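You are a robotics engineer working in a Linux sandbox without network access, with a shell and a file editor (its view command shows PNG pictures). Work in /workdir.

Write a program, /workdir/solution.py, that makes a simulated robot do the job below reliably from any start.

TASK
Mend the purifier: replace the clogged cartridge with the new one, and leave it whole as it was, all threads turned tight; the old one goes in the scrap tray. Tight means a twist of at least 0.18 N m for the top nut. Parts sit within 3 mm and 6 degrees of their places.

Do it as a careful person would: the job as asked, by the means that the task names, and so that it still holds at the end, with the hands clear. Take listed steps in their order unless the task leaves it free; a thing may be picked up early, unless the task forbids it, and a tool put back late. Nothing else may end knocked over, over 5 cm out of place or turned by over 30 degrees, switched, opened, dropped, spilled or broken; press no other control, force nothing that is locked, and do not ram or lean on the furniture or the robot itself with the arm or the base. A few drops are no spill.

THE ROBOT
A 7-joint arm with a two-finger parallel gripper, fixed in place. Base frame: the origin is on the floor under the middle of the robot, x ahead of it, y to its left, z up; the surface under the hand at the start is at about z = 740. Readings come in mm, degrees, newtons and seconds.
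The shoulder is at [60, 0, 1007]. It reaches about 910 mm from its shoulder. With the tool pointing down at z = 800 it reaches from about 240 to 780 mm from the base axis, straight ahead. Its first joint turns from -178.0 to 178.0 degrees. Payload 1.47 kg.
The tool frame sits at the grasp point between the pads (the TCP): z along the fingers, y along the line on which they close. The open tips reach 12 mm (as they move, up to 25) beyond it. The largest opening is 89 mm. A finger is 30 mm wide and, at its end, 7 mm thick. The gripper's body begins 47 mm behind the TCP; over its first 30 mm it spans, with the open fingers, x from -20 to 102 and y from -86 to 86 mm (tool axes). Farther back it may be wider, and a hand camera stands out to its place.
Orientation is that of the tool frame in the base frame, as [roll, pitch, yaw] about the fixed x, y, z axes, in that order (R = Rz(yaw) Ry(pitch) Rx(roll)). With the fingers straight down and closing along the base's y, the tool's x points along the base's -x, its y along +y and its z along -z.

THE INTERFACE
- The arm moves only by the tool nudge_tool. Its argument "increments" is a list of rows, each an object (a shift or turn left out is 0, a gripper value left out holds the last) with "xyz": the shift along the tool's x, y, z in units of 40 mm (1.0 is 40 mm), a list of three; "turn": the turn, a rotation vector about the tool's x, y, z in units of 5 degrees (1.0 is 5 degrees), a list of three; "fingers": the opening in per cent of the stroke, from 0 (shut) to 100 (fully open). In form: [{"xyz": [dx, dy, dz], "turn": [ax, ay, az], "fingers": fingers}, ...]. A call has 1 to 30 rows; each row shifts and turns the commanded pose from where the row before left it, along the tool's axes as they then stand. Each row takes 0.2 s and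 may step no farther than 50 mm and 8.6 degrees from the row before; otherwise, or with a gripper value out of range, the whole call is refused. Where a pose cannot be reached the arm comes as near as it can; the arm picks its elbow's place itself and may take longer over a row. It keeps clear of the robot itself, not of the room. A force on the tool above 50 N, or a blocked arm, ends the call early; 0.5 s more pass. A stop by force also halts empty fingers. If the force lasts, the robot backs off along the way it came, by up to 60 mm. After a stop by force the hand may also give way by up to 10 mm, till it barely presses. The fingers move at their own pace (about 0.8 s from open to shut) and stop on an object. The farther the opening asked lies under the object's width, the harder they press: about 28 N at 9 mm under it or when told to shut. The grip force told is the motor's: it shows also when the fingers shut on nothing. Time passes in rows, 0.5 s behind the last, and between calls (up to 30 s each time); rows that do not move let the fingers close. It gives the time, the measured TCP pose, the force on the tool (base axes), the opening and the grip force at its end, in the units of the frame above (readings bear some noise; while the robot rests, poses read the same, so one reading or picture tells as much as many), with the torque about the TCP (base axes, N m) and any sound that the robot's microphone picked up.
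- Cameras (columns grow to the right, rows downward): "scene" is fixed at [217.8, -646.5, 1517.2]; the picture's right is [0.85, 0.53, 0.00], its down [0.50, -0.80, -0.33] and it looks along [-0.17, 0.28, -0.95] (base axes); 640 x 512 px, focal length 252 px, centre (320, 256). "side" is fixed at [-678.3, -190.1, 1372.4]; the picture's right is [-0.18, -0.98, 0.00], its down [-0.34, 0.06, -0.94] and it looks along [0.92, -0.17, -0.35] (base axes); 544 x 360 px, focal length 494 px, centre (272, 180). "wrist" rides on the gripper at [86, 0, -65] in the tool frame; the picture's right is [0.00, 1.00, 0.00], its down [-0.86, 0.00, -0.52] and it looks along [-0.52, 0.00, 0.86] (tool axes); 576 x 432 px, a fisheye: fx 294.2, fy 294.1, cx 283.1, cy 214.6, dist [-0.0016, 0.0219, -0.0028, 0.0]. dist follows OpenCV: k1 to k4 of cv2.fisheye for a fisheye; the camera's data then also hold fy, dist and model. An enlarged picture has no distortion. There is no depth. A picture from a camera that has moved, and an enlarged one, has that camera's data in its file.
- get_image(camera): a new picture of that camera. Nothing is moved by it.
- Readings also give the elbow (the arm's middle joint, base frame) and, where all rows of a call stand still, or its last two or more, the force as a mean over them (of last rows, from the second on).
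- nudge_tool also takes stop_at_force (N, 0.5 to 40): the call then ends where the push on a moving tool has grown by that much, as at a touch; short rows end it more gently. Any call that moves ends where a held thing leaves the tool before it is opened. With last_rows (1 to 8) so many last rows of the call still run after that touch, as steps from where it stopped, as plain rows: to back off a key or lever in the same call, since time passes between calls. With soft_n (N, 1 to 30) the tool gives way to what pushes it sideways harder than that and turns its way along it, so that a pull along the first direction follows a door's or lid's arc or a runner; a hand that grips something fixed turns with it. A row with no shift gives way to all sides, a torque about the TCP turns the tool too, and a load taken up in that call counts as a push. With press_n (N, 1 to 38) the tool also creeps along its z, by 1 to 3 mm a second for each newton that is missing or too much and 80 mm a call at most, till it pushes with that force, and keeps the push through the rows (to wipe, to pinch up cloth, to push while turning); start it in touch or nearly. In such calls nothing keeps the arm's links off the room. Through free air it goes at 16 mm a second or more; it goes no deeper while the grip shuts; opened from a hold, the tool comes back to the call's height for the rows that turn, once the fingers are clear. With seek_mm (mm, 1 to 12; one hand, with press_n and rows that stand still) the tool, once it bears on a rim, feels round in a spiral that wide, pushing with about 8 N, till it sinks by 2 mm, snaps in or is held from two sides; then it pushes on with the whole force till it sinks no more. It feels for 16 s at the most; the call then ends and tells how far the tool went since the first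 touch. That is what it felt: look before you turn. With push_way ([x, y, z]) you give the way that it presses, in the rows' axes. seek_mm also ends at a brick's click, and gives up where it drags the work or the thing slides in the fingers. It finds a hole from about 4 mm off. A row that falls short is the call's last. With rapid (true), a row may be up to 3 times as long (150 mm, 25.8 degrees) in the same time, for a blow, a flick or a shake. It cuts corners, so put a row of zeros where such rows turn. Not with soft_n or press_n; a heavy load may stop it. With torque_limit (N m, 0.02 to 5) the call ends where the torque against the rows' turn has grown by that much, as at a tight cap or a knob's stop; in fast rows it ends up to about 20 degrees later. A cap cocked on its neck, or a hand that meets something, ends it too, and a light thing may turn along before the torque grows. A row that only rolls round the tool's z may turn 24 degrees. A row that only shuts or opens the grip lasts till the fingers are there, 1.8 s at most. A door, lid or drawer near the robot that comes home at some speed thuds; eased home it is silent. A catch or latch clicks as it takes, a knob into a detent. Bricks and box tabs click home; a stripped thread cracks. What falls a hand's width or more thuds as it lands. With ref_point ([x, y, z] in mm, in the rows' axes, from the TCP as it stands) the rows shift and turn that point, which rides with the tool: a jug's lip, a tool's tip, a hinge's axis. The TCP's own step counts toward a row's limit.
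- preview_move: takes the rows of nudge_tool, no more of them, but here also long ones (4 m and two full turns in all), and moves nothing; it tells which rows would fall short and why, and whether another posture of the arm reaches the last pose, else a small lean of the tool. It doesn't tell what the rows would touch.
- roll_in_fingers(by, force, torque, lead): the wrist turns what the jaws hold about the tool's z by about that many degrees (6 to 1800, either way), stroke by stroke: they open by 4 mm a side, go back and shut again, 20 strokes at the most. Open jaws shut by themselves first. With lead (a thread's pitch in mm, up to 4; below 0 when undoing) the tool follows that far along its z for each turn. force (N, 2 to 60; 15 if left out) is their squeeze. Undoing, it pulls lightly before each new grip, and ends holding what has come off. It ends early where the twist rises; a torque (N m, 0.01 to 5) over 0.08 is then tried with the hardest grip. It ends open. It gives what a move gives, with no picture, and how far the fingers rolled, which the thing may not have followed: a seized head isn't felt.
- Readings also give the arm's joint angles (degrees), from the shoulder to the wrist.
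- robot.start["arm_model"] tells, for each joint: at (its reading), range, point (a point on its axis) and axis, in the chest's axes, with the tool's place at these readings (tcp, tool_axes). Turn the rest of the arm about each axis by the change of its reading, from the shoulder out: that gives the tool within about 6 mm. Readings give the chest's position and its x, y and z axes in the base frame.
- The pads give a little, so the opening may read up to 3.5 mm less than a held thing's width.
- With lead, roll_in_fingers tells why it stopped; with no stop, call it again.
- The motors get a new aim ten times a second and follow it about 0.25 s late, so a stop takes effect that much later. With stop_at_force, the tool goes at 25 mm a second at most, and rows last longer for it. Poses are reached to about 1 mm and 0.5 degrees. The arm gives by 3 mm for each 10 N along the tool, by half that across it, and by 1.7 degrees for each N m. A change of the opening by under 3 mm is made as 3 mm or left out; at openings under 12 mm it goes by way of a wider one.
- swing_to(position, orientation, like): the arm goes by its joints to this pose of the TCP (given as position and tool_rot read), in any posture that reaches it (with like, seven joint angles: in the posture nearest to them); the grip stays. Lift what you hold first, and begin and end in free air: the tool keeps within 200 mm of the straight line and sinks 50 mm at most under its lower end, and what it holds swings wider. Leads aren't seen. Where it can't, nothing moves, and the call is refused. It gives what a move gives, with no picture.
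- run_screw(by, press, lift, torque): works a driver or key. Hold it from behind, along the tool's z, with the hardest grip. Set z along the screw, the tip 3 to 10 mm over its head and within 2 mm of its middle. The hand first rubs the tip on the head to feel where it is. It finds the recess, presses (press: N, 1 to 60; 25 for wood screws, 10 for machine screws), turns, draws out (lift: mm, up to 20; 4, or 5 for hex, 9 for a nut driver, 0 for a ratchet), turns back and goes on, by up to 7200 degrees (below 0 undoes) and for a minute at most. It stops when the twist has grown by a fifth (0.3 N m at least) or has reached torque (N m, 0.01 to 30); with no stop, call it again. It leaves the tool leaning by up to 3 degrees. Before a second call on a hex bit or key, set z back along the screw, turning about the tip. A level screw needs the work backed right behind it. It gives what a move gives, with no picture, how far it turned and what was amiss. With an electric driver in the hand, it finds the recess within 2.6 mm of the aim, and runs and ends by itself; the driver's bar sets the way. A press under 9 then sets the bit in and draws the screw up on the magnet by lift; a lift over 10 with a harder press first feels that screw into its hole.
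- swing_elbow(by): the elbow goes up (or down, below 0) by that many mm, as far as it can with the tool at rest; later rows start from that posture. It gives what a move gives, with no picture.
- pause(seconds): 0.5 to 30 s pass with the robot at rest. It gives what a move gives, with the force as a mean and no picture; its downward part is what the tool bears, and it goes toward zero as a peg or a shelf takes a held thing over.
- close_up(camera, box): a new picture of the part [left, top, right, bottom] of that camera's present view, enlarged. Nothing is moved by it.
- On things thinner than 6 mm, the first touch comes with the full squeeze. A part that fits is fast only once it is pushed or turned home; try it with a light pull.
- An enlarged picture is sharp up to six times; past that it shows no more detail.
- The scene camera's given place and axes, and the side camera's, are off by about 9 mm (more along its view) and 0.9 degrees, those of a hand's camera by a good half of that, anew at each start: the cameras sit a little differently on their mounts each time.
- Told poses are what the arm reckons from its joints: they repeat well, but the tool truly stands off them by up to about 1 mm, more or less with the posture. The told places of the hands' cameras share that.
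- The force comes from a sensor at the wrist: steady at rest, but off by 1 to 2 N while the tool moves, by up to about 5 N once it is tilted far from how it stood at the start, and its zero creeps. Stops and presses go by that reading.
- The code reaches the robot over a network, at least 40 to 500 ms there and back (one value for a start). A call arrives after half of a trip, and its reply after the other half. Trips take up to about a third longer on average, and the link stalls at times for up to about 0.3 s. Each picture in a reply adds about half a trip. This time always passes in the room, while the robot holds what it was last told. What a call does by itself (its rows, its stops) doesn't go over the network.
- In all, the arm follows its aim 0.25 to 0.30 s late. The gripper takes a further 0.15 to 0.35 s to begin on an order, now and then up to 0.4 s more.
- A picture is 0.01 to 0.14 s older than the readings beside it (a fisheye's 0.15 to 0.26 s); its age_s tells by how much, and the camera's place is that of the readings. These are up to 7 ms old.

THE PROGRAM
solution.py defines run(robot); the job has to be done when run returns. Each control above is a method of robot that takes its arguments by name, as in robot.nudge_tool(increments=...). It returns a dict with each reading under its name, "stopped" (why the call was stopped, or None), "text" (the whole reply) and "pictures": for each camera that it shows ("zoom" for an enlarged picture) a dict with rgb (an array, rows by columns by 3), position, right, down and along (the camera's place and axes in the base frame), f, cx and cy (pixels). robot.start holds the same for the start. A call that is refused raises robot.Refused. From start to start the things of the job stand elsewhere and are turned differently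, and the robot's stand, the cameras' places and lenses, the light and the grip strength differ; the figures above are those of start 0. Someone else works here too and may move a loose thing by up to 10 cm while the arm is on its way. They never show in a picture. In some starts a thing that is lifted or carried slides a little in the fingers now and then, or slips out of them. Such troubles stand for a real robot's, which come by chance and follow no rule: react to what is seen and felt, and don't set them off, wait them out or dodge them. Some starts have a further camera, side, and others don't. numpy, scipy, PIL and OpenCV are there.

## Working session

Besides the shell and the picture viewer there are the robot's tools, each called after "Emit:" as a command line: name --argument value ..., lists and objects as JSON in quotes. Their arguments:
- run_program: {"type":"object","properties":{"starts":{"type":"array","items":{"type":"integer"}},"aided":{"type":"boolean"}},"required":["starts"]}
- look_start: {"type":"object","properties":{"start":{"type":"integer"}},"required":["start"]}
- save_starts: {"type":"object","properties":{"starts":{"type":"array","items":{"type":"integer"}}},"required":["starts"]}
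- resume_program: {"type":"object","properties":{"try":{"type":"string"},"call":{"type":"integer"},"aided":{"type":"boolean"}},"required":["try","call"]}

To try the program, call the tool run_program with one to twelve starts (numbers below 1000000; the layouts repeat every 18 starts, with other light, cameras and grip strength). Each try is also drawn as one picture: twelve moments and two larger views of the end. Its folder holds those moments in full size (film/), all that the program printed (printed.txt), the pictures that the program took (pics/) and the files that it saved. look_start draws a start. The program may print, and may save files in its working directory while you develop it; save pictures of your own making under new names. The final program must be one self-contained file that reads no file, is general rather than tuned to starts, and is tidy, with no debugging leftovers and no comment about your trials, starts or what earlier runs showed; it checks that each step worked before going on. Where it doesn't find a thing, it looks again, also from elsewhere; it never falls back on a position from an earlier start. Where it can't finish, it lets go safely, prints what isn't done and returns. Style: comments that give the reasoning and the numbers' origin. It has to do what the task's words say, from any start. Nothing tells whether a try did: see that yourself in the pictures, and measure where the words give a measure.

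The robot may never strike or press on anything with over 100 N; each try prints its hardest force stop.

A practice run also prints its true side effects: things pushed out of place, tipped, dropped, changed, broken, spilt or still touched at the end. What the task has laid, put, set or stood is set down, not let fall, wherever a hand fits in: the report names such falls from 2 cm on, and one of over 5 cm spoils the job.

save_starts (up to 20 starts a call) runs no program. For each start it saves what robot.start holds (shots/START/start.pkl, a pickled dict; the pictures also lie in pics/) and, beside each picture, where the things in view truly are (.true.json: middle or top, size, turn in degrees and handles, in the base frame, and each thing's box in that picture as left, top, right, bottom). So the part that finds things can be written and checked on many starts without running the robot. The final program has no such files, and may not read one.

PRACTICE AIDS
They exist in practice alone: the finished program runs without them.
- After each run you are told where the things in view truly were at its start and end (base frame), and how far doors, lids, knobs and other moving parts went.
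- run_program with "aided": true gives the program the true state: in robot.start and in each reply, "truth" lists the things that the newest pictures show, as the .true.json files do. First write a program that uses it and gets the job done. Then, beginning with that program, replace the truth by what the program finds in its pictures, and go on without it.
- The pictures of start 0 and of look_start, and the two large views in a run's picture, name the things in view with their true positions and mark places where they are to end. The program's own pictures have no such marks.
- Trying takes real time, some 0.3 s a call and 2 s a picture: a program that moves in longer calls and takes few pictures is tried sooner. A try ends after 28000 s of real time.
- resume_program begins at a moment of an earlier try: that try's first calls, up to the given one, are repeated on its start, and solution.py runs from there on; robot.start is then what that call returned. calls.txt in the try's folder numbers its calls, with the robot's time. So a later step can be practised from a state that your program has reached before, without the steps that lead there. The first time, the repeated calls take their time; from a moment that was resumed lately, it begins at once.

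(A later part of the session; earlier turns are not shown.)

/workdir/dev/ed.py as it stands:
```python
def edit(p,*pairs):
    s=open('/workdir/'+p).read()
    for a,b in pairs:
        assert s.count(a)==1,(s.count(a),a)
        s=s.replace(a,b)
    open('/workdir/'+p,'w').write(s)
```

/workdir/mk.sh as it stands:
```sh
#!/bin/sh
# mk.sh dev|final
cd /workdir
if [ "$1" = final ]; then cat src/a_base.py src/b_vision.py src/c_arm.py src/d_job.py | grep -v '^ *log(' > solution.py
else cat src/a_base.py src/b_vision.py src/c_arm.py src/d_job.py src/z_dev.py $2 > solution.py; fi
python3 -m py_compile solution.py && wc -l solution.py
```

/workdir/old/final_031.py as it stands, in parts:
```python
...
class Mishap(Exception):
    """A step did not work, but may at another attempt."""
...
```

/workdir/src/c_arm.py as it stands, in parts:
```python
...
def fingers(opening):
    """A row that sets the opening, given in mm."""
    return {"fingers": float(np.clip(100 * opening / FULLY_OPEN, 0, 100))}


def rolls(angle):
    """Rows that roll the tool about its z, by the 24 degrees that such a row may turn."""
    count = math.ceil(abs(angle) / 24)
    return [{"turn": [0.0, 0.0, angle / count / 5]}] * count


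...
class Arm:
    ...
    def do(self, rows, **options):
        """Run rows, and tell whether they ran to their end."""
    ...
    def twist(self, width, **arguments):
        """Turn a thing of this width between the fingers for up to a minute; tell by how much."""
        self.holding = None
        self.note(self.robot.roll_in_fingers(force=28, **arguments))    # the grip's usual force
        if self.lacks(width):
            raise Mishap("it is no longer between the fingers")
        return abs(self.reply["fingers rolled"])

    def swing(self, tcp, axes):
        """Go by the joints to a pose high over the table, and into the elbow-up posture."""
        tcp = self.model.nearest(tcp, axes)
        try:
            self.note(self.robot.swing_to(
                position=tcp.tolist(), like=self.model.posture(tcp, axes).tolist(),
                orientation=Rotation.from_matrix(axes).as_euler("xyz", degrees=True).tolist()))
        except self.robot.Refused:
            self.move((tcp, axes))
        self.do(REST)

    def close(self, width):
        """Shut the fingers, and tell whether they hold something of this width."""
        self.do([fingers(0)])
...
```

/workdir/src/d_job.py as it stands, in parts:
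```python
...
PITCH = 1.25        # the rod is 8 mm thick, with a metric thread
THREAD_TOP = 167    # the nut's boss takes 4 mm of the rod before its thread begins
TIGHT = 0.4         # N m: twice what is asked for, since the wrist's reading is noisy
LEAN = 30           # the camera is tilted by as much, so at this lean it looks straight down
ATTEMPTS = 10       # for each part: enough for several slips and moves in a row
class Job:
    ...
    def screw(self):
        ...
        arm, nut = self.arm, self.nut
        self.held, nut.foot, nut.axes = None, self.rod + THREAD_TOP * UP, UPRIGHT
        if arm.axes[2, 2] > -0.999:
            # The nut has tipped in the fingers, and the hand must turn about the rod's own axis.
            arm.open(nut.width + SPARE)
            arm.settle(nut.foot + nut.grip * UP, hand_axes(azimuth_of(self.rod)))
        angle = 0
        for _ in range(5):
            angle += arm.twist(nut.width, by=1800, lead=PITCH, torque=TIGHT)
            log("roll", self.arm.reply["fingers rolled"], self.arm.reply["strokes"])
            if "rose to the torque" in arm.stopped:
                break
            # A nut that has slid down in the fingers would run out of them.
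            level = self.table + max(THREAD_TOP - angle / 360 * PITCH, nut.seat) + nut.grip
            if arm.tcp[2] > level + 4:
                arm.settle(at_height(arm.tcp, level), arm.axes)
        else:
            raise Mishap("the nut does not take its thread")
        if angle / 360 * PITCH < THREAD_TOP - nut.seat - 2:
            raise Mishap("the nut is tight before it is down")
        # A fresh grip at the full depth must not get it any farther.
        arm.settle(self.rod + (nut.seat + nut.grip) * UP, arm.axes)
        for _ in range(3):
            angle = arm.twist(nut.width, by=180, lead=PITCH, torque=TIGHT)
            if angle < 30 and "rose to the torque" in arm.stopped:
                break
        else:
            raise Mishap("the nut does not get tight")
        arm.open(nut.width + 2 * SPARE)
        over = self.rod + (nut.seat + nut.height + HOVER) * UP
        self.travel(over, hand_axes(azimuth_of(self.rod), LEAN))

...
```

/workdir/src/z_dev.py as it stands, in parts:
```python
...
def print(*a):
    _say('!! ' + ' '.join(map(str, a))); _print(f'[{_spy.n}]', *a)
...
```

```bash
cd /workdir && ls -t dev | head -20 && ls -t runs | head -10 && cat src/z_dev.py && sed -n 270,360p src/d_job.py
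```

```text
end031.png
x5.py
t12.py
t11.py
t10.py
t9.py
h2.py
h1.pkl
h1.py
ed.py
hyp.pkl
t8.py
lp.sh
x4.py
lq.sh
x3.py
t6.py
t7.py
t5.py
survey.pkl
037_start20168
036_start20035
035_start20168
034_start20035
033_start20035
032_start20168
031_start20168
031_start20035
031_start20206
031_start20073


# ======== development harness (not part of the final program)
import pickle, time, traceback
np.set_printoptions(precision=1, suppress=True, linewidth=200)
_run = run
_out = []
def log(tag, *a):
    if tag == 'hold':
        name, same, moved, foot, axes, arm = a
        f = lambda s: f"d={(s.foot + s.axes[:,2]*0 - foot) @ arm.axes} tip={turn_of(s.axes @ axes.T) @ arm.axes[:,1]:.1f} m={s.merit:.2f}"
        _say(f"  hold {name}: same {f(same)} | moved {f(moved)}")
    elif tag == 'lost':
        pass
    else:
        _say('  ' + tag + ' ' + ' '.join(f'{x:.2f}' if isinstance(x, float) else str(x) for x in a))
def _say(s):
    _out.append(s)
_print = print
def print(*a):
    _say('!! ' + ' '.join(map(str, a))); _print(f'[{_spy.n}]', *a)
class _Spy:
    def __init__(s, robot):
        s.robot = robot; s.start = robot.start; s.Refused = robot.Refused; s.calls = []; s.n = 0; s.t0 = time.time()
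    def __getattr__(s, name):
        def call(**kw):
            r = getattr(s.robot, name)(**kw); s.n += 1
            import sys
            who = []; f = sys._getframe(1)
            while f and len(who) < 5:
                if f.f_code.co_name not in ('do', '<lambda>', 'view', 'mend', 'run'): who.append(f.f_code.co_name)
                if f.f_code.co_name == 'mend': break
                f = f.f_back
            s.calls.append((name, kw, {k: v for k, v in r.items()}, who))
            if 'position' in r and name not in ('get_image', 'close_up'):
                _say(f"{s.n} t={r['time_s']} {'<'.join(who)} p={r['position']} F={r['ft_force']} w={r['width']} {(r['stopped'] or '')[:90]} {r.get('the tool went since the first touch') or ''} {r.get('sound') or ''}{' OOR' if 'out of reach' in r['text'] else ''}")
            else:
                _say(f"{s.n} {name} {'<'.join(who)} " + '; '.join(f"{t['name'][:5]} {t.get('centre', t.get('top'))}{' T%s' % t['tilt'] if t.get('tilt') else ''}" for t in r.get('truth', []) if t['name'] != 'purifier base'))
            return r
        return call
def _traced(fn, show):
    def g(*a, **k):
        r = fn(*a, **k); _say('  ' + fn.__name__ + ' ' + show(r)); return r
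    return g
_find = find
def find(*a, **k):
    r = _find(*a, **k)
    if k.get('guesses') != 5: _say('  find ' + ('None' if r is None else f'{r.foot} {r.merit:.2f}'))
    return r
find_any_way_up = _traced(find_any_way_up, lambda r: 'None' if r is None else f'{r.foot} axis {np.round(r.axes[:, 2], 2).tolist()} {r.merit:.2f}')
find_tray = _traced(find_tray, str)
calibrate = _traced(calibrate, lambda r: f'{r[0].foot} {r[0].merit:.2f} {np.round(r[1], 2).tolist()}')
def run(robot):
    global _spy
    _spy = _Spy(robot)
    try:
        _run(_spy)
    except Exception:
        print(traceback.format_exc(limit=-2))
    finally:
        open('log.txt', 'w').write('\n'.join(_out) + '\n')
        pickle.dump((robot.start, _spy.calls), open('calls.pkl', 'wb'))
        _print(f'calls {_spy.n}, real {time.time() - _spy.t0:.0f} s')
        def drawn_in(point, turn):
            return arm.model.nearest(short_of(point, max(0, apart(point, SHOULDER) - NEAR)), turn)

        arm = self.arm
        level = max(self.clear_height(arm.axes), self.clear_height(axes))
        marks = [arm.model.nearest(at_height(tcp, z), axes) for z in (max(level, tcp[2]), tcp[2])]
        self.rise(level)
        if arm.joints[3] < STRETCHED + 3:   # from here on the elbow might bend the wrong way
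            arm.swing(arm.tcp, arm.axes)
        if any(part.fallen for part in self.parts):
            arm.move((drawn_in(arm.tcp, arm.axes), arm.axes))
            marks.insert(0, drawn_in(marks[0], axes))
        # The shortest turn might lead the last joint against its stop.
        unwind = arm.model.posture(marks[0], axes)[6] - arm.joints[6]
        if abs(unwind) > 90:
            arm.roll(unwind)
        arm.move((marks[0], axes), opening=opening)
        for last, mark in zip(marks, marks[1:]):
            if np.linalg.norm(mark - last) > 3 and not arm.feel(mark, 8, gentle=2):
                raise Mishap("something is in the hand's way")

    def straighten(self):
        """Long turning lets the elbow drift sideways: bring it up again, high over the table."""
        if abs(self.arm.joints[2]) > 20:
            pose = self.lookout(azimuth_of(self.rod))
            self.travel(*pose)
            self.arm.swing(*pose)

    def leeway(self, grip, posts):
        """The room for the open hand in a grip. More than 15 mm is no gain."""
        return min(self.room(grip.tcp, grip.axes, grip.width + SPARE, posts), 15)

    def way_in(self, part):
        """The best grip on a part that the arm reaches, and the room that it has."""
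        posts, on_rod = self.posts(without=part), self.on_rod(part)

        def worth(option):
            # A grip that has failed, or one much like it, counts as half as roomy.
            grip, room = option
            repeats = sum(np.linalg.norm(turn_of(grip.axes.T @ axes)) < 25 for axes in part.balked)
            return room - grip.cost - 8 * repeats

        options = [(grip, 15 if on_rod else self.leeway(grip, posts)) for grip in grips(part)]
        for grip, room in sorted(options, key=worth, reverse=True):
            if (grip.proper or not on_rod) and self.arm.model.reaches(grip.tcp, grip.axes):
                return grip, room
        raise Stuck(f"the {part.name} is out of reach")

    def crowder(self, part, grip, room):
        """A loose part that is in the way of a grip on another and has more room itself."""
        for other in self.loose(without=part):
            near = apart(other.middle(), part.middle()) < SPACING - 10 and not self.in_tray(other)
            if near and self.leeway(grip, np.array([other.post()])) < 0 \
                    and self.way_in(other)[1] > room + 3:
                return other
        return None

    def free_sites(self):
        """Places for the held part on the bare table, the nearest to the purifier first."""
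        part, posts = self.held, self.posts()
        sites = self.rod + square(600, 20)
        # The arm reaches this belt at every lean; a steep lean needs room for the wrist before
        # it, and a part on its side needs room beyond it for the hand that leans back.
        nearest, farthest = (470, 600) if self.grip.proper else (490, 570)
        margin = 40 if (self.pose_for(self.rod)[1] @ self.hold.axes)[2, 2] > 0.6 else 110
        reach = apart(sites, SHOULDER)
        sites = sites[(reach > nearest) & (reach < farthest)]
        for taken in (self.rod, *(other.middle() for other in self.loose())):
            sites = sites[apart(sites, taken) > SPACING]
        sites = sites[(apart(sites[:, None], posts) - posts[:, 2]).min(1) > part.radius + margin]
        around = np.vstack([ring(radius, 0, 16) for radius in (20, 45, 70)])
        shown = self.floor_plan.colour_at(sites[:, None] + around)
        sites = sites[((shown == GREEN) | (shown == 0)).mean(1) > 0.97]
        tried = []
        for site in sorted(sites, key=lambda site: apart(site, self.rod)):
            pose = self.pose_for(site)
            if all(apart(site, other) > 60 for other in tried) and self.arm.model.reaches(*pose) \
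                    and self.room(*pose, self.arm.opening + SPARE, posts) > 25:
                tried.append(site)
                yield site

    # ---- holding

    def take(self, part):
        """Get a part into the hand, upright and in its proper grip, and lift it."""
        # An upturned part takes two quarter turns, and one that lies awkwardly some moves more.
        for _ in range(7):
            if self.held:
                if self.grip.proper:
                    return
                self.put_aside(part)
```

```bash
cd /workdir && for d in $(ls -t runs | head -6); do echo "== $d"; cat runs/$d/printed.txt | head -60; done
```

```text
== 037_start20168
open [-0.01, 0.0, 0.0, 0.0, 0.0]
shut 27.5 [0.13, -0.26, 0.02, 0.01, 0.04, -0.25, -0.16, 0.12]
1 [0.12, 0.31, 0.15] [-0.02, -0.1, 0.26, 0.28, -0.08, 0.17, -0.1, 0.14]
3 [-0.29, 0.11, 0.67] [0.53, 0.21, 0.14, 0.41, 0.05, 0.27, 0.22, -0.04]
4 [-0.23, 0.01, 0.77] [0.24, 0.04, 0.36, -0.04, -0.06, 0.16, 0.05, 0.28]
10 [0.11, -0.02, 0.71] [0.21, 0.14, 0.07, 0.16, 0.48, 0.33, 0.43, 0.12]
16 [-0.1, 0.12, 0.38] [0.46, 0.29, 0.08, 0.32, 0.28, 0.29, -0.09, 0.26]
== 036_start20035
open [0.01, 0.01, 0.01, 0.01, 0.01]
shut 27.1 [0.03, 0.04, 0.04, 0.04, 0.04, 0.03, 0.04, 0.04]
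2 [0.0, -0.1, 0.25] [0.16, 0.13, 0.12, 0.11, 0.16, 0.12, 0.1, 0.12]
3 [0.07, -0.04, 0.31] [0.17, 0.14, 0.13, 0.15, 0.13, 0.13, 0.12, 0.13]
5 [0.02, -0.06, 0.29] [0.16, 0.13, 0.13, 0.13, 0.11, 0.12, 0.12, 0.12]
11 [0.08, -0.15, 0.39] [0.22, 0.2, 0.18, 0.2, 0.19, 0.17, 0.18, 0.17]
16 [0.17, 0.09, 0.5] [0.28, 0.2, 0.19, 0.18, 0.16, 0.17, 0.16, 0.16]
== 035_start20168
width 34.8 zero open -0.01 shut [-0.16, -0.16, 0.13] [-1.6, 1.8, 1.5] j7 -34.7
tightening: 0:0.06/2 1:0.52/1 2:0.36/2 2:0.44/2 4:0.65/1 5:0.49/1 6:0.59/1 6:0.58/1 7:0.63/1 8:0.58/1 11:0.60/1 13:0.60/0 16:0.53/1 18:0.33/2 21:0.47/3 23:0.24/1 26:0.09/3 28:0.13/1 30:0.08/1 32:0.27/2 34:0.41/0 36:0.78/2 39:0.71/0 42:0.57/1 44:0.41/1 47:0.56/2 49:0.43/2 51:0.23/3 54:0.44/2 56:0.38/1 59:0.17/3 61:0.10/4 63:0.24/3 65:0.74/3 68:0.45/3 70:0.66/3 72:0.32/3 75:0.34/4 77:0.44/4 80:0.38/4 82:0.18/3 85:0.37/2 87:0.21/4 90:0.15/4 92:0.18/4 94:0.52/3 96:0.63/3 98:0.50/2 101:0.48/1 103:0.41/2
== 034_start20035
width 34.9 zero open 0.01 shut [0.02, -0.09, 0.03] [-0.6, -0.1, -0.7] j7 34.2
tightening: 0:0.19/1 1:0.28/1 2:0.26/0 3:0.30/1 4:0.27/1 5:0.25/2 6:0.28/0 7:0.23/1 8:0.30/1 8:0.36/4 11:0.38/6 13:0.38/4 16:0.37/6 18:0.41/6 21:0.36/7 23:0.37/7 26:0.39/6 28:0.39/4 30:0.41/2 33:0.38/2 35:0.40/6 38:0.40/6 40:0.37/7 43:0.33/6 45:0.36/6 47:0.30/7 50:0.28/6 52:0.22/6 55:0.16/7 57:0.20/6 60:0.30/7 62:0.16/3 64:0.42/3 67:0.40/4 69:0.44/3 72:0.44/4 74:0.43/4 77:0.35/3 80:0.32/7 82:0.36/7 84:0.26/5 86:0.37/5 89:0.15/6 91:0.29/5 94:0.03/5 96:0.18/5 98:0.35/6 100:0.57/4 103:0.46/5 106:0.49/4
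== 033_start20035
width 34.9 zero 0.03 j7 34.2
undoing: [(-0.7, -0.2), (-1.6, -0.27), (-2.9, -0.22), (-3.6, -0.22), (-4.3, -0.2), (-5.7, -0.17), (-6.5, -0.17), (-7.4, -0.27), (-8.3, -0.16), (-9.2, -0.18), (-10.4, -0.19), (-11.4, -0.16), (-12.2, -0.13), (-13.1, -0.22), (-14.2, -0.17), (-15.0, -0.17), (-16.1, -0.19), (-17.0, -0.2), (-17.9, -0.1), (-19.2, -0.16), (-20.0, -0.13), (-21.1, -0.16), (-21.9, -0.18), (-22.9, -0.12)]
== 032_start20168
width 34.8 zero 0.12 j7 -34.6
undoing: [(-0.5, -0.31), (-1.4, -0.35), (-2.4, -0.69), (-3.3, -0.66), (-4.4, -0.62), (-5.4, -0.61), (-6.4, -0.28), (-7.5, -0.52), (-8.2, -0.33), (-9.4, -0.46), (-10.1, -0.51), (-11.2, -0.41), (-11.9, -0.27), (-13.0, -0.27), (-14.3, -0.25), (-14.9, -0.21), (-16.1, -0.3), (-17.0, -0.36), (-18.0, -0.38), (-18.8, -0.18), (-19.8, -0.24), (-20.9, -0.23), (-21.6, -0.24), (-22.8, -0.24)]
```

```bash
cd /workdir && cat dev/x5.py; ls runs/031_start20035 runs/036_start20035; tail -22 runs/031_start20035/calls.txt; cat summ.py | head -40
```

```text
# sabotage: lay long parts tight against the base, the tray or a neighbour
_shift = Job.shift
def _sab_shift(job, part, deliver):
    arm = job.arm
    if not hasattr(job, 'rng'):
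        job.rng = np.random.default_rng(int(abs(job.robot.start['pictures']['scene']['position'][0]) * 10) + 3)
        job.kinds = list(job.rng.permutation(['base', 'tray', 'near']))
    rng = job.rng
    todo = [job.kinds and (part is job.old or part in (job.new, job.housing) and deliver == job.thread_on)]
    def f(part):
        if todo[0]:
            todo[0] = False
            kind = job.kinds.pop()
            for _, site in zip(range(12), job.free_sites()):
                az = azimuth_of(site); ax = hand_axes(az, -15)
                p = part.foot_on(site + 2 * UP, ax @ job.hold.axes) - ax @ job.hold.foot
                far = site + heading(az) * 100
                ps = job.posts()
                if (apart(far[None], ps) - ps[:, 2]).min() > 70 and all(arm.model.reaches(*q) for q in ((p, ax), (at_height(p, 1000), ax))) and job.room(p, ax, 88, ps) > 20:
                    break
            else:
                _say('  SABOTAGE no site')
                return deliver(part)
            _say(f'  SABOTAGE {part.name} {kind} {site}')
            job.travel(p, ax)
            arm.open(88); arm.move((p + 160 * UP, arm.axes))
            job.held = None; part.foot = site; part.axes = UPRIGHT; part.fallen = True
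            job.locate(part)
            if abs(part.axes[2, 2]) > 0.5: raise Mishap('dropped on purpose, not lying')
            bx, by = job.base_axes[:, 0], job.base_axes[:, 1]
            if by @ (job.rod - SHOULDER) > 0: by = -by
            if kind == 'base': c, d, away = job.rod + by * (57.5 + part.radius) + bx * rng.uniform(-20, 80), bx, by
            elif kind == 'tray': c, d, away = job.tray + by * (60 + part.radius), bx, by
            else:
                others = [o for o in job.loose(without=part) if not job.in_tray(o) and apart(o.foot, SHOULDER) < 620]
                o = max(others, key=lambda o: o.height)
                for a in azimuth_of(o.foot) + rng.permutation(np.arange(90, 271, 15)):
                    away = heading(a); c = o.foot + away * (o.radius + part.radius + (22 if o.height > 50 else 3)); d = heading(a + 90)
                    ps = job.posts(without=part); ps = ps[apart(ps, o.foot) > 1]
                    if (apart(c[None], ps) - ps[:, 2]).min() > 75 and 440 < apart(c, SHOULDER) < 640: break
            c = at_height(c, job.table + part.radius)
            grip = [g for g in grips(part) if abs(g.cost - 8) < 1e-6 and arm.model.reaches(g.tcp, g.axes)][0]
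            job.pick(part, grip)
            _say('  SABOTAGE tipped grip held')
            a = math.degrees(math.atan2(d[1], d[0])); out = azimuth_of(c)
            ax = hand_axes(out + (a - out + 90) % 180 - 90)
            ax = min((ax @ turned([s, 0, 0]) for s in (-30, 30)), key=lambda m: m[:, 2] @ away)
            tcp = c - (tip_reach(grip.width) - 5) * ax[:, 2]
            job.travel(tcp - 70 * ax[:, 2], ax)
            arm.feel(tcp - 1 * UP, 4); arm.open(arm.opening + 8)
            job.held = None; part.foot = at_height(c, job.table); part.axes = UPRIGHT
            arm.move((arm.tcp - 70 * ax[:, 2], arm.axes))
            job.rise(job.table + 230)
            raise Mishap('laid against ' + kind + ' on purpose')
        deliver(part)
    _shift(job, part, f)
Job.shift = _sab_shift
runs/031_start20035:
calls.txt
film
film.png
pics
printed.txt
solution.py

runs/036_start20035:
calls.txt
film
film.png
printed.txt
solution.py
234 794.5 s nudge_tool
235 796.1 s nudge_tool
236 798.6 s nudge_tool
237 866.6 s roll_in_fingers
238 934.2 s roll_in_fingers
239 935.8 s nudge_tool
240 937.4 s nudge_tool
241 939.0 s nudge_tool
242 976.4 s roll_in_fingers
243 978.0 s nudge_tool
244 992.0 s roll_in_fingers
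245 993.5 s nudge_tool
246 995.2 s nudge_tool
247 998.0 s nudge_tool
248 998.4 s close_up
249 1001.6 s nudge_tool
250 1002.0 s get_image
251 1003.9 s nudge_tool
252 1004.4 s get_image
253 1007.6 s nudge_tool
254 1008.0 s get_image
255 1011.0 s nudge_tool
import pickle,json,glob,sys
import numpy as np
for i in range(18):
    s=pickle.load(open(f'shots/{i}/start.pkl','rb'))
    th={}
    for f in glob.glob(f'shots/{i}/pics/*.true.json'):
        for t in json.load(open(f))['things']: th[t['name']]=t
    print(i,s['position'],s['tool_rot'],s['joint angles'],s['chest position'],list(s['pictures']), s['pictures']['scene']['position'])
    for n,t in th.items(): print('     ',n,t.get('centre',t.get('top')),t['size'],t['yaw'],t.get('foot_top_z'))
```

```bash
cd /workdir && cat runs/036_start20035/solution.py; cat runs/034_start20035/solution.py | tail -30
```

```text
import numpy as np
def run(robot):
    def rest(n=8):
        return [robot.nudge_tool(increments=[{}])["moment"][2] for _ in range(n)]
    print("open", rest(5))
    r = robot.nudge_tool(increments=[{"fingers": 0}]); j0 = r["joint angles"][6]
    print("shut", r["finger_force"], rest())
    for k in range(5):
        r = robot.nudge_tool(increments=[{"turn": [0, 0, 0.4]}] * (1 if k < 3 else 3) + [{}, {}])
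        print(f"{r['joint angles'][6] - j0:.0f}", r["moment"], rest())
    robot.nudge_tool(increments=[{"fingers": 70}])
import numpy as np
def run(robot):
    r = robot.nudge_tool(increments=[{}] * 4)
    zero, j0, f0 = r["moment"][2], r["joint angles"][6], np.array(r["ft_force"])
    r = robot.nudge_tool(increments=[{"fingers": 0}])
    r = robot.nudge_tool(increments=[{}] * 4)
    print("width", r["width"], "zero open", zero, "shut", r["moment"], r["ft_force"], "j7", j0)
    out = []
    for k in range(50):
        r = robot.nudge_tool(increments=[{"turn": [0, 0, 0.2 if k < 10 else 0.5]}, {}, {}])
        out.append(f"{r['joint angles'][6] - j0:.0f}:{r['moment'][2] - zero:.2f}/{np.linalg.norm((r['ft_force'] - f0)[:2]):.0f}{r.get('sound') or ''}")
    print("tightening:", *out)
    robot.nudge_tool(increments=[{"fingers": 70}])
```

```bash
cd /workdir && cat > solution.py <<'EOF'
import numpy as np
def run(robot):
    r = robot.nudge_tool(increments=[{"fingers": 0}]); j0 = r["joint angles"][6]
    print("shut", r["width"], r["moment"])
    for k in range(3):
        r = robot.nudge_tool(increments=[{"turn": [0, 0, 0.4]}] * 4)
        print(f"{r['joint angles'][6] - j0:.0f}", r["moment"], r["ft_force"], r["width"], r.get("sound"))
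    r = robot.nudge_tool(increments=[{"fingers": 70}])
    r = robot.nudge_tool(increments=[{}, {}])
    print(r["moment"])
EOF
```

```text
(no output)
```

Emit:
resume_program --try "031_start20035" --call 244

```text
start 20035: the program ran to its end; ended at 1003 s after 6 calls; force stops 0; side effects: none; picture: runs/038_start20035/film.png
truly, at the start (base frame, mm): new cartridge middle [231.0, -473.0, 778.0], turned 99.0 degrees; pressure plate middle [394.0, -607.0, 866.0], turned -135.0 degrees; filter housing middle [394.0, -607.0, 836.0], turned -135.0 degrees; top nut middle [394.0, -607.0, 910.0], turned -135.0 degrees; clogged cartridge middle [394.0, -607.0, 818.0], turned -135.0 degrees; scrap tray top [600.0, -402.0, 744.0], turned -135.0 degrees
truly, at the end (base frame, mm): new cartridge middle [393.0, -606.0, 818.0], turned 106.0 degrees; pressure plate middle [394.0, -606.0, 866.0], turned -136.0 degrees; filter housing middle [394.0, -607.0, 836.0], turned 108.0 degrees; top nut middle [394.0, -606.0, 910.0], turned 173.0 degrees; clogged cartridge middle [600.0, -402.0, 782.0], turned -111.0 degrees; scrap tray top [600.0, -402.0, 744.0], turned -135.0 degrees; purifier base middle [366.0, -649.0, 825.0], turned -135.0 degrees; leaflet middle [569.0, -793.0, 873.0], turned -131.0 degrees; scrap tray middle [600.0, -402.0, 752.0], turned -135.0 degrees
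shut 34.9 [0.04, 0.05, 0.02]
7 [0.05, -0.04, 0.47] [-0.7, -0.4, -0.9] 34.9 None
14 [0.05, -0.1, 0.53] [-1.1, -1.9, -0.9] 35.1 None
22 [0.04, -0.1, 0.43] [-1.8, 1.6, -1.0] 35.6 None
[0.08, -0.05, 0.01]
```

Emit:
resume_program --try "031_start20168" --call 290

```text
start 20168: the program ran to its end; ended at 1037 s after 6 calls; force stops 0; side effects: none; picture: runs/039_start20168/film.png
truly, at the start (base frame, mm): new cartridge middle [503.0, -534.0, 778.0], turned 144.0 degrees; pressure plate middle [608.0, -250.0, 866.0], turned -90.0 degrees; filter housing middle [608.0, -250.0, 836.0], turned -90.0 degrees; top nut middle [608.0, -250.0, 910.0], turned -90.0 degrees; clogged cartridge middle [608.0, -250.0, 818.0], turned -90.0 degrees; scrap tray top [608.0, 40.0, 744.0], turned -90.0 degrees; scrap tray middle [608.0, 40.0, 752.0], turned -90.0 degrees
truly, at the end (base frame, mm): new cartridge middle [607.0, -250.0, 818.0], turned 168.0 degrees; pressure plate middle [608.0, -250.0, 866.0], turned -91.0 degrees; filter housing middle [607.0, -250.0, 836.0], turned -81.0 degrees; top nut middle [608.0, -250.0, 910.0], turned -72.0 degrees; clogged cartridge middle [604.0, 38.0, 782.0], turned -58.0 degrees; scrap tray top [608.0, 40.0, 744.0], turned -90.0 degrees; purifier base middle [618.0, -300.0, 825.0], turned -90.0 degrees; leaflet middle [916.0, -210.0, 873.0], turned -100.0 degrees; scrap tray middle [608.0, 40.0, 752.0], turned -90.0 degrees
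shut 34.8 [0.41, 0.32, -0.01]
6 [0.01, 0.11, 0.69] [0.6, -1.1, 0.2] 34.8 None
14 [-0.2, 0.12, 0.43] [1.2, -0.1, -1.5] 35.7 None
22 [-0.13, 0.0, 0.44] [2.9, -0.8, -3.1] 36.0 None
[-0.08, 0.05, -0.01]
```

```bash
cd /workdir && cat > solution.py <<'EOF'
import numpy as np
def run(robot):
    r = robot.nudge_tool(increments=[{}, {}])
    print(r["moment"])
EOF
```

```text
(no output)
```

Emit:
resume_program --try "031_start20035" --call 244

```text
start 20035: the program ran to its end; ended at 994 s after 1 calls; force stops 0; side effects: none; picture: runs/040_start20035/film.png
truly, at the start (base frame, mm): new cartridge middle [231.0, -473.0, 778.0], turned 99.0 degrees; pressure plate middle [394.0, -607.0, 866.0], turned -135.0 degrees; filter housing middle [394.0, -607.0, 836.0], turned -135.0 degrees; top nut middle [394.0, -607.0, 910.0], turned -135.0 degrees; clogged cartridge middle [394.0, -607.0, 818.0], turned -135.0 degrees; scrap tray top [600.0, -402.0, 744.0], turned -135.0 degrees
truly, at the end (base frame, mm): new cartridge middle [393.0, -606.0, 818.0], turned 106.0 degrees; pressure plate middle [394.0, -606.0, 866.0], turned -136.0 degrees; filter housing middle [394.0, -607.0, 836.0], turned 108.0 degrees; top nut middle [394.0, -606.0, 910.0], turned -172.0 degrees; clogged cartridge middle [600.0, -402.0, 782.0], turned -111.0 degrees; scrap tray top [600.0, -402.0, 744.0], turned -135.0 degrees; purifier base middle [366.0, -649.0, 825.0], turned -135.0 degrees; leaflet middle [569.0, -793.0, 873.0], turned -131.0 degrees; scrap tray middle [600.0, -402.0, 752.0], turned -135.0 degrees
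[0.09, -0.08, 0.01]
```

Emit:
resume_program --try "031_start20168" --call 290

```text
start 20168: the program ran to its end; ended at 1028 s after 1 calls; force stops 0; side effects: none; picture: runs/041_start20168/film.png
truly, at the start (base frame, mm): new cartridge middle [503.0, -534.0, 778.0], turned 144.0 degrees; pressure plate middle [608.0, -250.0, 866.0], turned -90.0 degrees; filter housing middle [608.0, -250.0, 836.0], turned -90.0 degrees; top nut middle [608.0, -250.0, 910.0], turned -90.0 degrees; clogged cartridge middle [608.0, -250.0, 818.0], turned -90.0 degrees; scrap tray top [608.0, 40.0, 744.0], turned -90.0 degrees; scrap tray middle [608.0, 40.0, 752.0], turned -90.0 degrees
truly, at the end (base frame, mm): new cartridge middle [607.0, -250.0, 818.0], turned 168.0 degrees; pressure plate middle [608.0, -250.0, 866.0], turned -91.0 degrees; filter housing middle [607.0, -250.0, 836.0], turned -81.0 degrees; top nut middle [608.0, -250.0, 910.0], turned -67.0 degrees; clogged cartridge middle [604.0, 38.0, 782.0], turned -58.0 degrees; scrap tray top [608.0, 40.0, 744.0], turned -90.0 degrees; purifier base middle [618.0, -300.0, 825.0], turned -90.0 degrees; leaflet middle [916.0, -210.0, 873.0], turned -100.0 degrees; scrap tray middle [608.0, 40.0, 752.0], turned -90.0 degrees
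[-0.07, 0.03, 0.0]
```

```bash
cd /workdir && cat > solution.py <<'EOF'
import numpy as np
def run(robot):
    r = robot.roll_in_fingers(by=60, force=28, lead=1.25, torque=0.6)
    print(r["text"])
    r = robot.nudge_tool(increments=[{}, {}])
    print(r["moment"])
EOF
```

```text
(no output)
```

Emit:
resume_program --try "031_start20035" --call 244

```text
start 20035: the program ran to its end; ended at 1007 s after 2 calls; force stops 0; side effects: none; picture: runs/042_start20035/film.png
truly, at the start (base frame, mm): new cartridge middle [231.0, -473.0, 778.0], turned 99.0 degrees; pressure plate middle [394.0, -607.0, 866.0], turned -135.0 degrees; filter housing middle [394.0, -607.0, 836.0], turned -135.0 degrees; top nut middle [394.0, -607.0, 910.0], turned -135.0 degrees; clogged cartridge middle [394.0, -607.0, 818.0], turned -135.0 degrees; scrap tray top [600.0, -402.0, 744.0], turned -135.0 degrees
truly, at the end (base frame, mm): new cartridge middle [393.0, -606.0, 818.0], turned 106.0 degrees; pressure plate middle [394.0, -606.0, 866.0], turned -136.0 degrees; filter housing middle [394.0, -607.0, 836.0], turned 108.0 degrees; top nut middle [394.0, -606.0, 910.0], turned -175.0 degrees; clogged cartridge middle [600.0, -402.0, 782.0], turned -111.0 degrees; scrap tray top [600.0, -402.0, 744.0], turned -135.0 degrees; purifier base middle [366.0, -649.0, 825.0], turned -135.0 degrees; leaflet middle [569.0, -793.0, 873.0], turned -131.0 degrees; scrap tray middle [600.0, -402.0, 752.0], turned -135.0 degrees
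time_s: 1005.5
position: [393.6, -607.8, 924.4]
tool_rot: [179.9, 1.2, -103.7]
ft_force: [-0.4, -0.6, -0.9]
mean force: [-0.48, -0.42, -0.95]
moment: [0.08, -0.08, 0.01]
width: 51.9
finger_force: 0.1
joint angles: [-57.2, 57.2, -12.2, 37.8, 10.9, 86.6, 39.0]
elbow: [198.9, -236.1, 1123.1]
chest position: [0.1, 0.0, 1006.9]
chest axes: [[1.0, 0.0, 0.0], [0.0, 1.0, 0.0], [0.0, 0.0, 1.0]]
fingers rolled: 0.0
strokes: 2
stopped: the twist at the wrist rose to the torque asked for
[0.05, -0.07, 0.02]
```

Emit:
resume_program --try "031_start20168" --call 290

```text
start 20168: the program ran to its end; ended at 1041 s after 2 calls; force stops 0; side effects: none; picture: runs/043_start20168/film.png
truly, at the start (base frame, mm): new cartridge middle [503.0, -534.0, 778.0], turned 144.0 degrees; pressure plate middle [608.0, -250.0, 866.0], turned -90.0 degrees; filter housing middle [608.0, -250.0, 836.0], turned -90.0 degrees; top nut middle [608.0, -250.0, 910.0], turned -90.0 degrees; clogged cartridge middle [608.0, -250.0, 818.0], turned -90.0 degrees; scrap tray top [608.0, 40.0, 744.0], turned -90.0 degrees; scrap tray middle [608.0, 40.0, 752.0], turned -90.0 degrees
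truly, at the end (base frame, mm): new cartridge middle [607.0, -250.0, 818.0], turned 168.0 degrees; pressure plate middle [608.0, -250.0, 866.0], turned -91.0 degrees; filter housing middle [607.0, -250.0, 836.0], turned -81.0 degrees; top nut middle [608.0, -250.0, 910.0], turned -70.0 degrees; clogged cartridge middle [604.0, 38.0, 782.0], turned -58.0 degrees; scrap tray top [608.0, 40.0, 744.0], turned -90.0 degrees; purifier base middle [618.0, -300.0, 825.0], turned -90.0 degrees; leaflet middle [916.0, -210.0, 873.0], turned -100.0 degrees; scrap tray middle [608.0, 40.0, 752.0], turned -90.0 degrees
time_s: 1040.0
position: [609.3, -249.4, 925.4]
tool_rot: [179.9, 0.3, 3.3]
ft_force: [0.4, 0.4, 0.1]
mean force: [0.36, 0.33, 0.15]
moment: [-0.06, 0.04, 0.0]
width: 51.9
finger_force: 0.1
joint angles: [-21.3, 28.2, -3.9, 85.9, 1.8, 66.3, -28.8]
elbow: [231.0, -70.1, 1241.0]
chest position: [0.0, -0.1, 1006.9]
chest axes: [[1.0, 0.0, 0.0], [0.0, 1.0, 0.0], [0.0, 0.0, 1.0]]
fingers rolled: 0.0
strokes: 2
stopped: the twist at the wrist rose to the torque asked for
[-0.05, 0.05, 0.0]
```

```bash
cd /workdir && cat > /tmp/e.py <<'EOF'
from ed import edit
edit('src/c_arm.py',
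('''        return abs(self.reply["fingers rolled"])

''', '''        return abs(self.reply["fingers rolled"])

    def snug(self):
        """Grip a nut from above and turn it on slowly. Tell the twist that it stands, in N m.

        Within these 24 degrees the pads begin to slip, which keeps the thread from harm.
        """
        self.do([fingers(0)])
        twists = []
        for _ in range(3):
            self.do(rolls(2) * 4)
            twists.append(self.reply["moment"][2])
        return np.median(twists)

'''))
edit('src/d_job.py',
('''TIGHT = 0.4         # N m: twice what is asked for, since the wrist's reading is noisy
''', '''TIGHT = 0.25        # N m: the 0.18 that is asked for, and a margin for the wrist's noise
STROKE_LIMIT = 0.4  # N m: in the quick strokes the twist reads higher by more than half
'''),
('''            angle += arm.twist(nut.width, by=1800, lead=PITCH, torque=TIGHT)
''', '''            angle += arm.twist(nut.width, by=1800, lead=PITCH, torque=STROKE_LIMIT)
'''),
('''        # A fresh grip at the full depth must not get it any farther.
''', '''        # With a fresh grip at the full depth, quick strokes must not get it any farther, and a
        # slow one must meet the twist.
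'''),
('''            angle = arm.twist(nut.width, by=180, lead=PITCH, torque=TIGHT)
            if angle < 30 and "rose to the torque" in arm.stopped:
                break
        else:
            raise Mishap("the nut does not get tight")
''', '''            angle = arm.twist(nut.width, by=180, lead=PITCH, torque=STROKE_LIMIT)
            twist = arm.snug() if angle < 30 and "rose to the torque" in arm.stopped else 0
            if twist >= TIGHT:
                break
        else:
            raise Mishap("the nut does not get tight")
        print(f"The {nut.name} stands a twist of {twist:.2f} N m.")
'''))
EOF
PYTHONPATH=dev python3 /tmp/e.py && ./mk.sh final && diff old/final_031.py solution.py; awk 'length>100' solution.py
```

```text
1462 solution.py
770a771,782
>     def snug(self):
>         """Grip a nut from above and turn it on slowly. Tell the twist that it stands, in N m.
> 
>         Within these 24 degrees the pads begin to slip, which keeps the thread from harm.
>         """
>         self.do([fingers(0)])
>         twists = []
>         for _ in range(3):
>             self.do(rolls(2) * 4)
>             twists.append(self.reply["moment"][2])
>         return np.median(twists)
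> 
805c817,818
< TIGHT = 0.4         # N m: twice what is asked for, since the wrist's reading is noisy
---
> TIGHT = 0.25        # N m: the 0.18 that is asked for, and a margin for the wrist's noise
> STROKE_LIMIT = 0.4  # N m: in the quick strokes the twist reads higher by more than half
1362c1375
<             angle += arm.twist(nut.width, by=1800, lead=PITCH, torque=TIGHT)
---
>             angle += arm.twist(nut.width, by=1800, lead=PITCH, torque=STROKE_LIMIT)
1373c1386,1387
<         # A fresh grip at the full depth must not get it any farther.
---
>         # With a fresh grip at the full depth, quick strokes must not get it any farther, and a
>         # slow one must meet the twist.
1376,1377c1390,1392
<             angle = arm.twist(nut.width, by=180, lead=PITCH, torque=TIGHT)
<             if angle < 30 and "rose to the torque" in arm.stopped:
---
>             angle = arm.twist(nut.width, by=180, lead=PITCH, torque=STROKE_LIMIT)
>             twist = arm.snug() if angle < 30 and "rose to the torque" in arm.stopped else 0
>             if twist >= TIGHT:
1380a1396
>         print(f"The {nut.name} stands a twist of {twist:.2f} N m.")
```

Emit:
run_program --starts '[20244,20263,20282,20301,20320,20339,20358,20377,20396,20415,20434,20453]'

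```text
start 20244: the program ran to its end; ended at 787 s after 211 calls; force stops 0; side effects: none; picture: runs/044_start20244/film.png
truly, at the start (base frame, mm): new cartridge middle [245.0, -629.0, 778.0], turned 10.0 degrees; pressure plate middle [430.0, -501.0, 866.0], turned -135.0 degrees; filter housing middle [430.0, -501.0, 836.0], turned -135.0 degrees; top nut middle [430.0, -501.0, 910.0], turned -135.0 degrees; clogged cartridge middle [430.0, -501.0, 818.0], turned -135.0 degrees; scrap tray top [635.0, -296.0, 744.0], turned -135.0 degrees
truly, at the end (base frame, mm): new cartridge middle [429.0, -501.0, 818.0], turned -11.0 degrees; pressure plate middle [430.0, -501.0, 866.0], turned -134.0 degrees; filter housing middle [431.0, -500.0, 836.0], turned -133.0 degrees; top nut middle [430.0, -501.0, 910.0], turned -163.0 degrees; clogged cartridge middle [633.0, -295.0, 782.0], turned -108.0 degrees; scrap tray top [635.0, -296.0, 744.0], turned -135.0 degrees; purifier base middle [401.0, -543.0, 825.0], turned -135.0 degrees
new cartridge: it slipped out of the fingers
The top nut stands a twist of 0.38 N m.
The purifier is mended.

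start 20263: the program ran to its end; ended at 766 s after 193 calls; force stops 0; side effects: none; picture: runs/044_start20263/film.png
truly, at the start (base frame, mm): new cartridge middle [204.0, -651.0, 778.0], turned -138.0 degrees; pressure plate middle [465.0, -536.0, 866.0], turned -135.0 degrees; filter housing middle [465.0, -536.0, 836.0], turned -135.0 degrees; top nut middle [465.0, -536.0, 910.0], turned -135.0 degrees; clogged cartridge middle [465.0, -536.0, 818.0], turned -135.0 degrees; scrap tray top [670.0, -331.0, 744.0], turned -135.0 degrees
truly, at the end (base frame, mm): new cartridge middle [465.0, -537.0, 818.0], turned -113.0 degrees; pressure plate middle [465.0, -535.0, 866.0], turned -134.0 degrees; filter housing middle [464.0, -535.0, 836.0], turned -131.0 degrees; top nut middle [465.0, -536.0, 910.0], turned -166.0 degrees; clogged cartridge middle [670.0, -331.0, 782.0], turned -110.0 degrees; scrap tray top [670.0, -331.0, 744.0], turned -135.0 degrees
The top nut stands a twist of 0.42 N m.
The purifier is mended.

start 20282: the program ran to its end; ended at 743 s after 191 calls; force stops 0; side effects: none; picture: runs/044_start20282/film.png
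truly, at the start (base frame, mm): new cartridge middle [134.0, -687.0, 778.0], turned -55.0 degrees; pressure plate middle [395.0, -536.0, 866.0], turned -135.0 degrees; filter housing middle [395.0, -536.0, 836.0], turned -135.0 degrees; top nut middle [395.0, -536.0, 910.0], turned -135.0 degrees; clogged cartridge middle [395.0, -536.0, 818.0], turned -135.0 degrees; scrap tray top [600.0, -331.0, 744.0], turned -135.0 degrees; purifier base middle [366.0, -579.0, 825.0], turned -135.0 degrees
truly, at the end (base frame, mm): new cartridge middle [394.0, -537.0, 818.0], turned -28.0 degrees; pressure plate middle [394.0, -536.0, 866.0], turned -134.0 degrees; filter housing middle [394.0, -536.0, 836.0], turned -136.0 degrees; top nut middle [395.0, -536.0, 910.0], turned -167.0 degrees; clogged cartridge middle [597.0, -331.0, 782.0], turned -109.0 degrees; scrap tray top [600.0, -331.0, 744.0], turned -135.0 degrees; purifier base middle [366.0, -579.0, 825.0], turned -135.0 degrees
The top nut stands a twist of 0.40 N m.
The purifier is mended.

start 20301: the program ran to its end; ended at 790 s after 190 calls; force stops 0; side effects: none; picture: runs/044_start20301/film.png
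truly, at the start (base frame, mm): new cartridge middle [773.0, 265.0, 778.0], turned 136.0 degrees; pressure plate middle [607.0, 395.0, 866.0], turned -45.0 degrees; filter housing middle [607.0, 395.0, 836.0], turned -45.0 degrees; top nut middle [607.0, 395.0, 910.0], turned -45.0 degrees; clogged cartridge middle [607.0, 395.0, 818.0], turned -45.0 degrees; scrap tray top [402.0, 600.0, 744.0], turned -45.0 degrees
truly, at the end (base frame, mm): new cartridge middle [607.0, 394.0, 818.0], turned 91.0 degrees; pressure plate middle [607.0, 394.0, 866.0], turned -44.0 degrees; filter housing middle [607.0, 395.0, 836.0], turned -44.0 degrees; top nut middle [606.0, 394.0, 910.0], turned -79.0 degrees; clogged cartridge middle [401.0, 598.0, 782.0], turned -19.0 degrees; scrap tray top [402.0, 600.0, 744.0], turned -45.0 degrees
The top nut stands a twist of 0.47 N m.
The purifier is mended.

start 20320: the program ran to its end; ended at 845 s after 201 calls; force stops 0; side effects: none; picture: runs/044_start20320/film.png
truly, at the start (base frame, mm): new cartridge middle [603.0, -47.0, 778.0], turned -121.0 degrees; pressure plate middle [658.0, 200.0, 866.0], turned -90.0 degrees; filter housing middle [658.0, 200.0, 836.0], turned -90.0 degrees; top nut middle [658.0, 200.0, 910.0], turned -90.0 degrees; clogged cartridge middle [658.0, 200.0, 818.0], turned -90.0 degrees; scrap tray top [658.0, 490.0, 744.0], turned -90.0 degrees
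truly, at the end (base frame, mm): new cartridge middle [658.0, 201.0, 818.0], turned 178.0 degrees; pressure plate middle [658.0, 201.0, 866.0], turned -89.0 degrees; filter housing middle [658.0, 201.0, 836.0], turned -90.0 degrees; top nut middle [658.0, 200.0, 910.0], turned -120.0 degrees; clogged cartridge middle [659.0, 486.0, 782.0], turned -69.0 degrees; scrap tray top [658.0, 490.0, 744.0], turned -90.0 degrees; purifier base middle [668.0, 150.0, 825.0], turned -90.0 degrees
new cartridge: the new cartridge is not where it was
The top nut stands a twist of 0.37 N m.
The purifier is mended.

start 20339: the program ran to its end; ended at 815 s after 188 calls; force stops 0; side effects: none; picture: runs/044_start20339/film.png
truly, at the start (base frame, mm): new cartridge middle [534.0, -209.0, 778.0], turned 169.0 degrees; pressure plate middle [708.0, -150.0, 866.0], turned -90.0 degrees; filter housing middle [708.0, -150.0, 836.0], turned -90.0 degrees; top nut middle [708.0, -150.0, 910.0], turned -90.0 degrees; clogged cartridge middle [708.0, -150.0, 818.0], turned -90.0 degrees; scrap tray top [708.0, 140.0, 744.0], turned -90.0 degrees
truly, at the end (base frame, mm): new cartridge middle [708.0, -151.0, 818.0], turned -180.0 degrees; pressure plate middle [709.0, -150.0, 866.0], turned -99.0 degrees; filter housing middle [707.0, -150.0, 836.0], turned -90.0 degrees; top nut middle [708.0, -150.0, 910.0], turned -125.0 degrees; clogged cartridge middle [707.0, 140.0, 782.0], turned -65.0 degrees; scrap tray top [708.0, 140.0, 744.0], turned -90.0 degrees; purifier base middle [718.0, -200.0, 825.0], turned -90.0 degrees
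pressure plate: the pressure plate is not where it was
The top nut stands a twist of 0.52 N m.
The purifier is mended.

start 20358: the program ran to its end; ended at 802 s after 206 calls; force stops 0; side effects: none; picture: runs/044_start20358/film.png
truly, at the start (base frame, mm): new cartridge middle [208.0, -639.0, 778.0], turned 14.0 degrees; pressure plate middle [465.0, -465.0, 866.0], turned -135.0 degrees; filter housing middle [465.0, -465.0, 836.0], turned -135.0 degrees; top nut middle [465.0, -465.0, 910.0], turned -135.0 degrees; clogged cartridge middle [465.0, -465.0, 818.0], turned -135.0 degrees; scrap tray top [670.0, -260.0, 744.0], turned -135.0 degrees; purifier base middle [437.0, -508.0, 825.0], turned -135.0 degrees
truly, at the end (base frame, mm): new cartridge middle [466.0, -465.0, 818.0], turned 42.0 degrees; pressure plate middle [466.0, -465.0, 866.0], turned -127.0 degrees; filter housing middle [466.0, -465.0, 836.0], turned -134.0 degrees; top nut middle [465.0, -465.0, 910.0], turned -169.0 degrees; clogged cartridge middle [672.0, -260.0, 782.0], turned -109.0 degrees; scrap tray top [670.0, -260.0, 744.0], turned -135.0 degrees; purifier base middle [437.0, -508.0, 825.0], turned -135.0 degrees
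pressure plate: the pressure plate is not where it was
The top nut stands a twist of 0.30 N m.
The purifier is mended.

start 20377: the program ran to its end; ended at 1115 s after 283 calls; force stops 0; side effects: none; picture: runs/044_start20377/film.png
truly, at the start (base frame, mm): new cartridge middle [231.0, -473.0, 778.0], turned 99.0 degrees; pressure plate middle [394.0, -607.0, 866.0], turned -135.0 degrees; filter housing middle [394.0, -607.0, 836.0], turned -135.0 degrees; top nut middle [394.0, -607.0, 910.0], turned -135.0 degrees; clogged cartridge middle [394.0, -607.0, 818.0], turned -135.0 degrees; scrap tray top [600.0, -402.0, 744.0], turned -135.0 degrees
truly, at the end (base frame, mm): new cartridge middle [394.0, -607.0, 818.0], turned 108.0 degrees; pressure plate middle [395.0, -607.0, 866.0], turned -135.0 degrees; filter housing middle [395.0, -607.0, 836.0], turned -135.0 degrees; top nut middle [394.0, -607.0, 910.0], turned 178.0 degrees; clogged cartridge middle [599.0, -400.0, 782.0], turned -111.0 degrees; scrap tray top [600.0, -402.0, 744.0], turned -135.0 degrees
top nut: it slipped out of the fingers
top nut: it slipped out of the fingers
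The top nut stands a twist of 0.40 N m.
The purifier is mended.

start 20396: the program ran to its end; ended at 778 s after 192 calls; force stops 0; side effects: none; picture: runs/044_start20396/film.png
truly, at the start (base frame, mm): new cartridge middle [673.0, -275.0, 778.0], turned -101.0 degrees; pressure plate middle [658.0, -50.0, 866.0], turned -90.0 degrees; filter housing middle [658.0, -50.0, 836.0], turned -90.0 degrees; top nut middle [658.0, -50.0, 910.0], turned -90.0 degrees; clogged cartridge middle [658.0, -50.0, 818.0], turned -90.0 degrees; scrap tray top [658.0, 240.0, 744.0], turned -90.0 degrees
truly, at the end (base frame, mm): new cartridge middle [658.0, -50.0, 818.0], turned -122.0 degrees; pressure plate middle [658.0, -51.0, 866.0], turned -99.0 degrees; filter housing middle [657.0, -50.0, 836.0], turned -90.0 degrees; top nut middle [658.0, -50.0, 910.0], turned -119.0 degrees; clogged cartridge middle [656.0, 240.0, 782.0], turned -64.0 degrees; scrap tray top [658.0, 240.0, 744.0], turned -90.0 degrees; purifier base middle [668.0, -100.0, 825.0], turned -90.0 degrees
pressure plate: the pressure plate is not where it was
The top nut stands a twist of 0.37 N m.
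The purifier is mended.

start 20415: the program ran to its end; ended at 813 s after 196 calls; force stops 0; side effects: none; picture: runs/044_start20415/film.png
truly, at the start (base frame, mm): new cartridge middle [506.0, -514.0, 778.0], turned -133.0 degrees; pressure plate middle [607.0, -324.0, 866.0], turned -135.0 degrees; filter housing middle [607.0, -324.0, 836.0], turned -135.0 degrees; top nut middle [607.0, -324.0, 910.0], turned -135.0 degrees; clogged cartridge middle [607.0, -324.0, 818.0], turned -135.0 degrees; scrap tray top [812.0, -119.0, 744.0], turned -135.0 degrees
truly, at the end (base frame, mm): new cartridge middle [606.0, -323.0, 818.0], turned 165.0 degrees; pressure plate middle [606.0, -323.0, 866.0], turned -136.0 degrees; filter housing middle [607.0, -324.0, 836.0], turned -135.0 degrees; top nut middle [606.0, -324.0, 910.0], turned -171.0 degrees; clogged cartridge middle [812.0, -119.0, 782.0], turned -113.0 degrees; scrap tray top [812.0, -119.0, 744.0], turned -135.0 degrees; purifier base middle [578.0, -367.0, 825.0], turned -135.0 degrees
The top nut stands a twist of 0.37 N m.
The purifier is mended.

start 20434: the program ran to its end; ended at 730 s after 185 calls; force stops 0; side effects: none; picture: runs/044_start20434/film.png
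truly, at the start (base frame, mm): new cartridge middle [661.0, -229.0, 778.0], turned -34.0 degrees; pressure plate middle [658.0, 100.0, 866.0], turned -90.0 degrees; filter housing middle [658.0, 100.0, 836.0], turned -90.0 degrees; top nut middle [658.0, 100.0, 910.0], turned -90.0 degrees; clogged cartridge middle [658.0, 100.0, 818.0], turned -90.0 degrees; scrap tray top [658.0, 390.0, 744.0], turned -90.0 degrees
truly, at the end (base frame, mm): new cartridge middle [659.0, 100.0, 818.0], turned -4.0 degrees; pressure plate middle [658.0, 99.0, 866.0], turned -92.0 degrees; filter housing middle [657.0, 100.0, 836.0], turned -90.0 degrees; top nut middle [658.0, 100.0, 910.0], turned -129.0 degrees; clogged cartridge middle [657.0, 389.0, 782.0], turned -67.0 degrees; scrap tray top [658.0, 390.0, 744.0], turned -90.0 degrees; purifier base middle [668.0, 50.0, 825.0], turned -90.0 degrees
The top nut stands a twist of 0.38 N m.
The purifier is mended.

start 20453: the program ran to its end; ended at 768 s after 194 calls; force stops 0; side effects: none; picture: runs/044_start20453/film.png
truly, at the start (base frame, mm): new cartridge middle [713.0, -331.0, 778.0], turned -122.0 degrees; pressure plate middle [658.0, 0.0, 866.0], turned -90.0 degrees; filter housing middle [658.0, 0.0, 836.0], turned -90.0 degrees; top nut middle [658.0, 0.0, 910.0], turned -90.0 degrees; clogged cartridge middle [658.0, 0.0, 818.0], turned -90.0 degrees; scrap tray top [658.0, 290.0, 744.0], turned -90.0 degrees
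truly, at the end (base frame, mm): new cartridge middle [658.0, 1.0, 818.0], turned -95.0 degrees; pressure plate middle [659.0, 1.0, 866.0], turned -90.0 degrees; filter housing middle [657.0, 1.0, 836.0], turned -109.0 degrees; top nut middle [658.0, 0.0, 910.0], turned -123.0 degrees; clogged cartridge middle [657.0, 290.0, 782.0], turned -64.0 degrees; scrap tray top [658.0, 290.0, 744.0], turned -90.0 degrees; purifier base middle [668.0, -50.0, 825.0], turned -90.0 degrees
housing: the housing is not where it was
The top nut stands a twist of 0.43 N m.
The purifier is mended.
```

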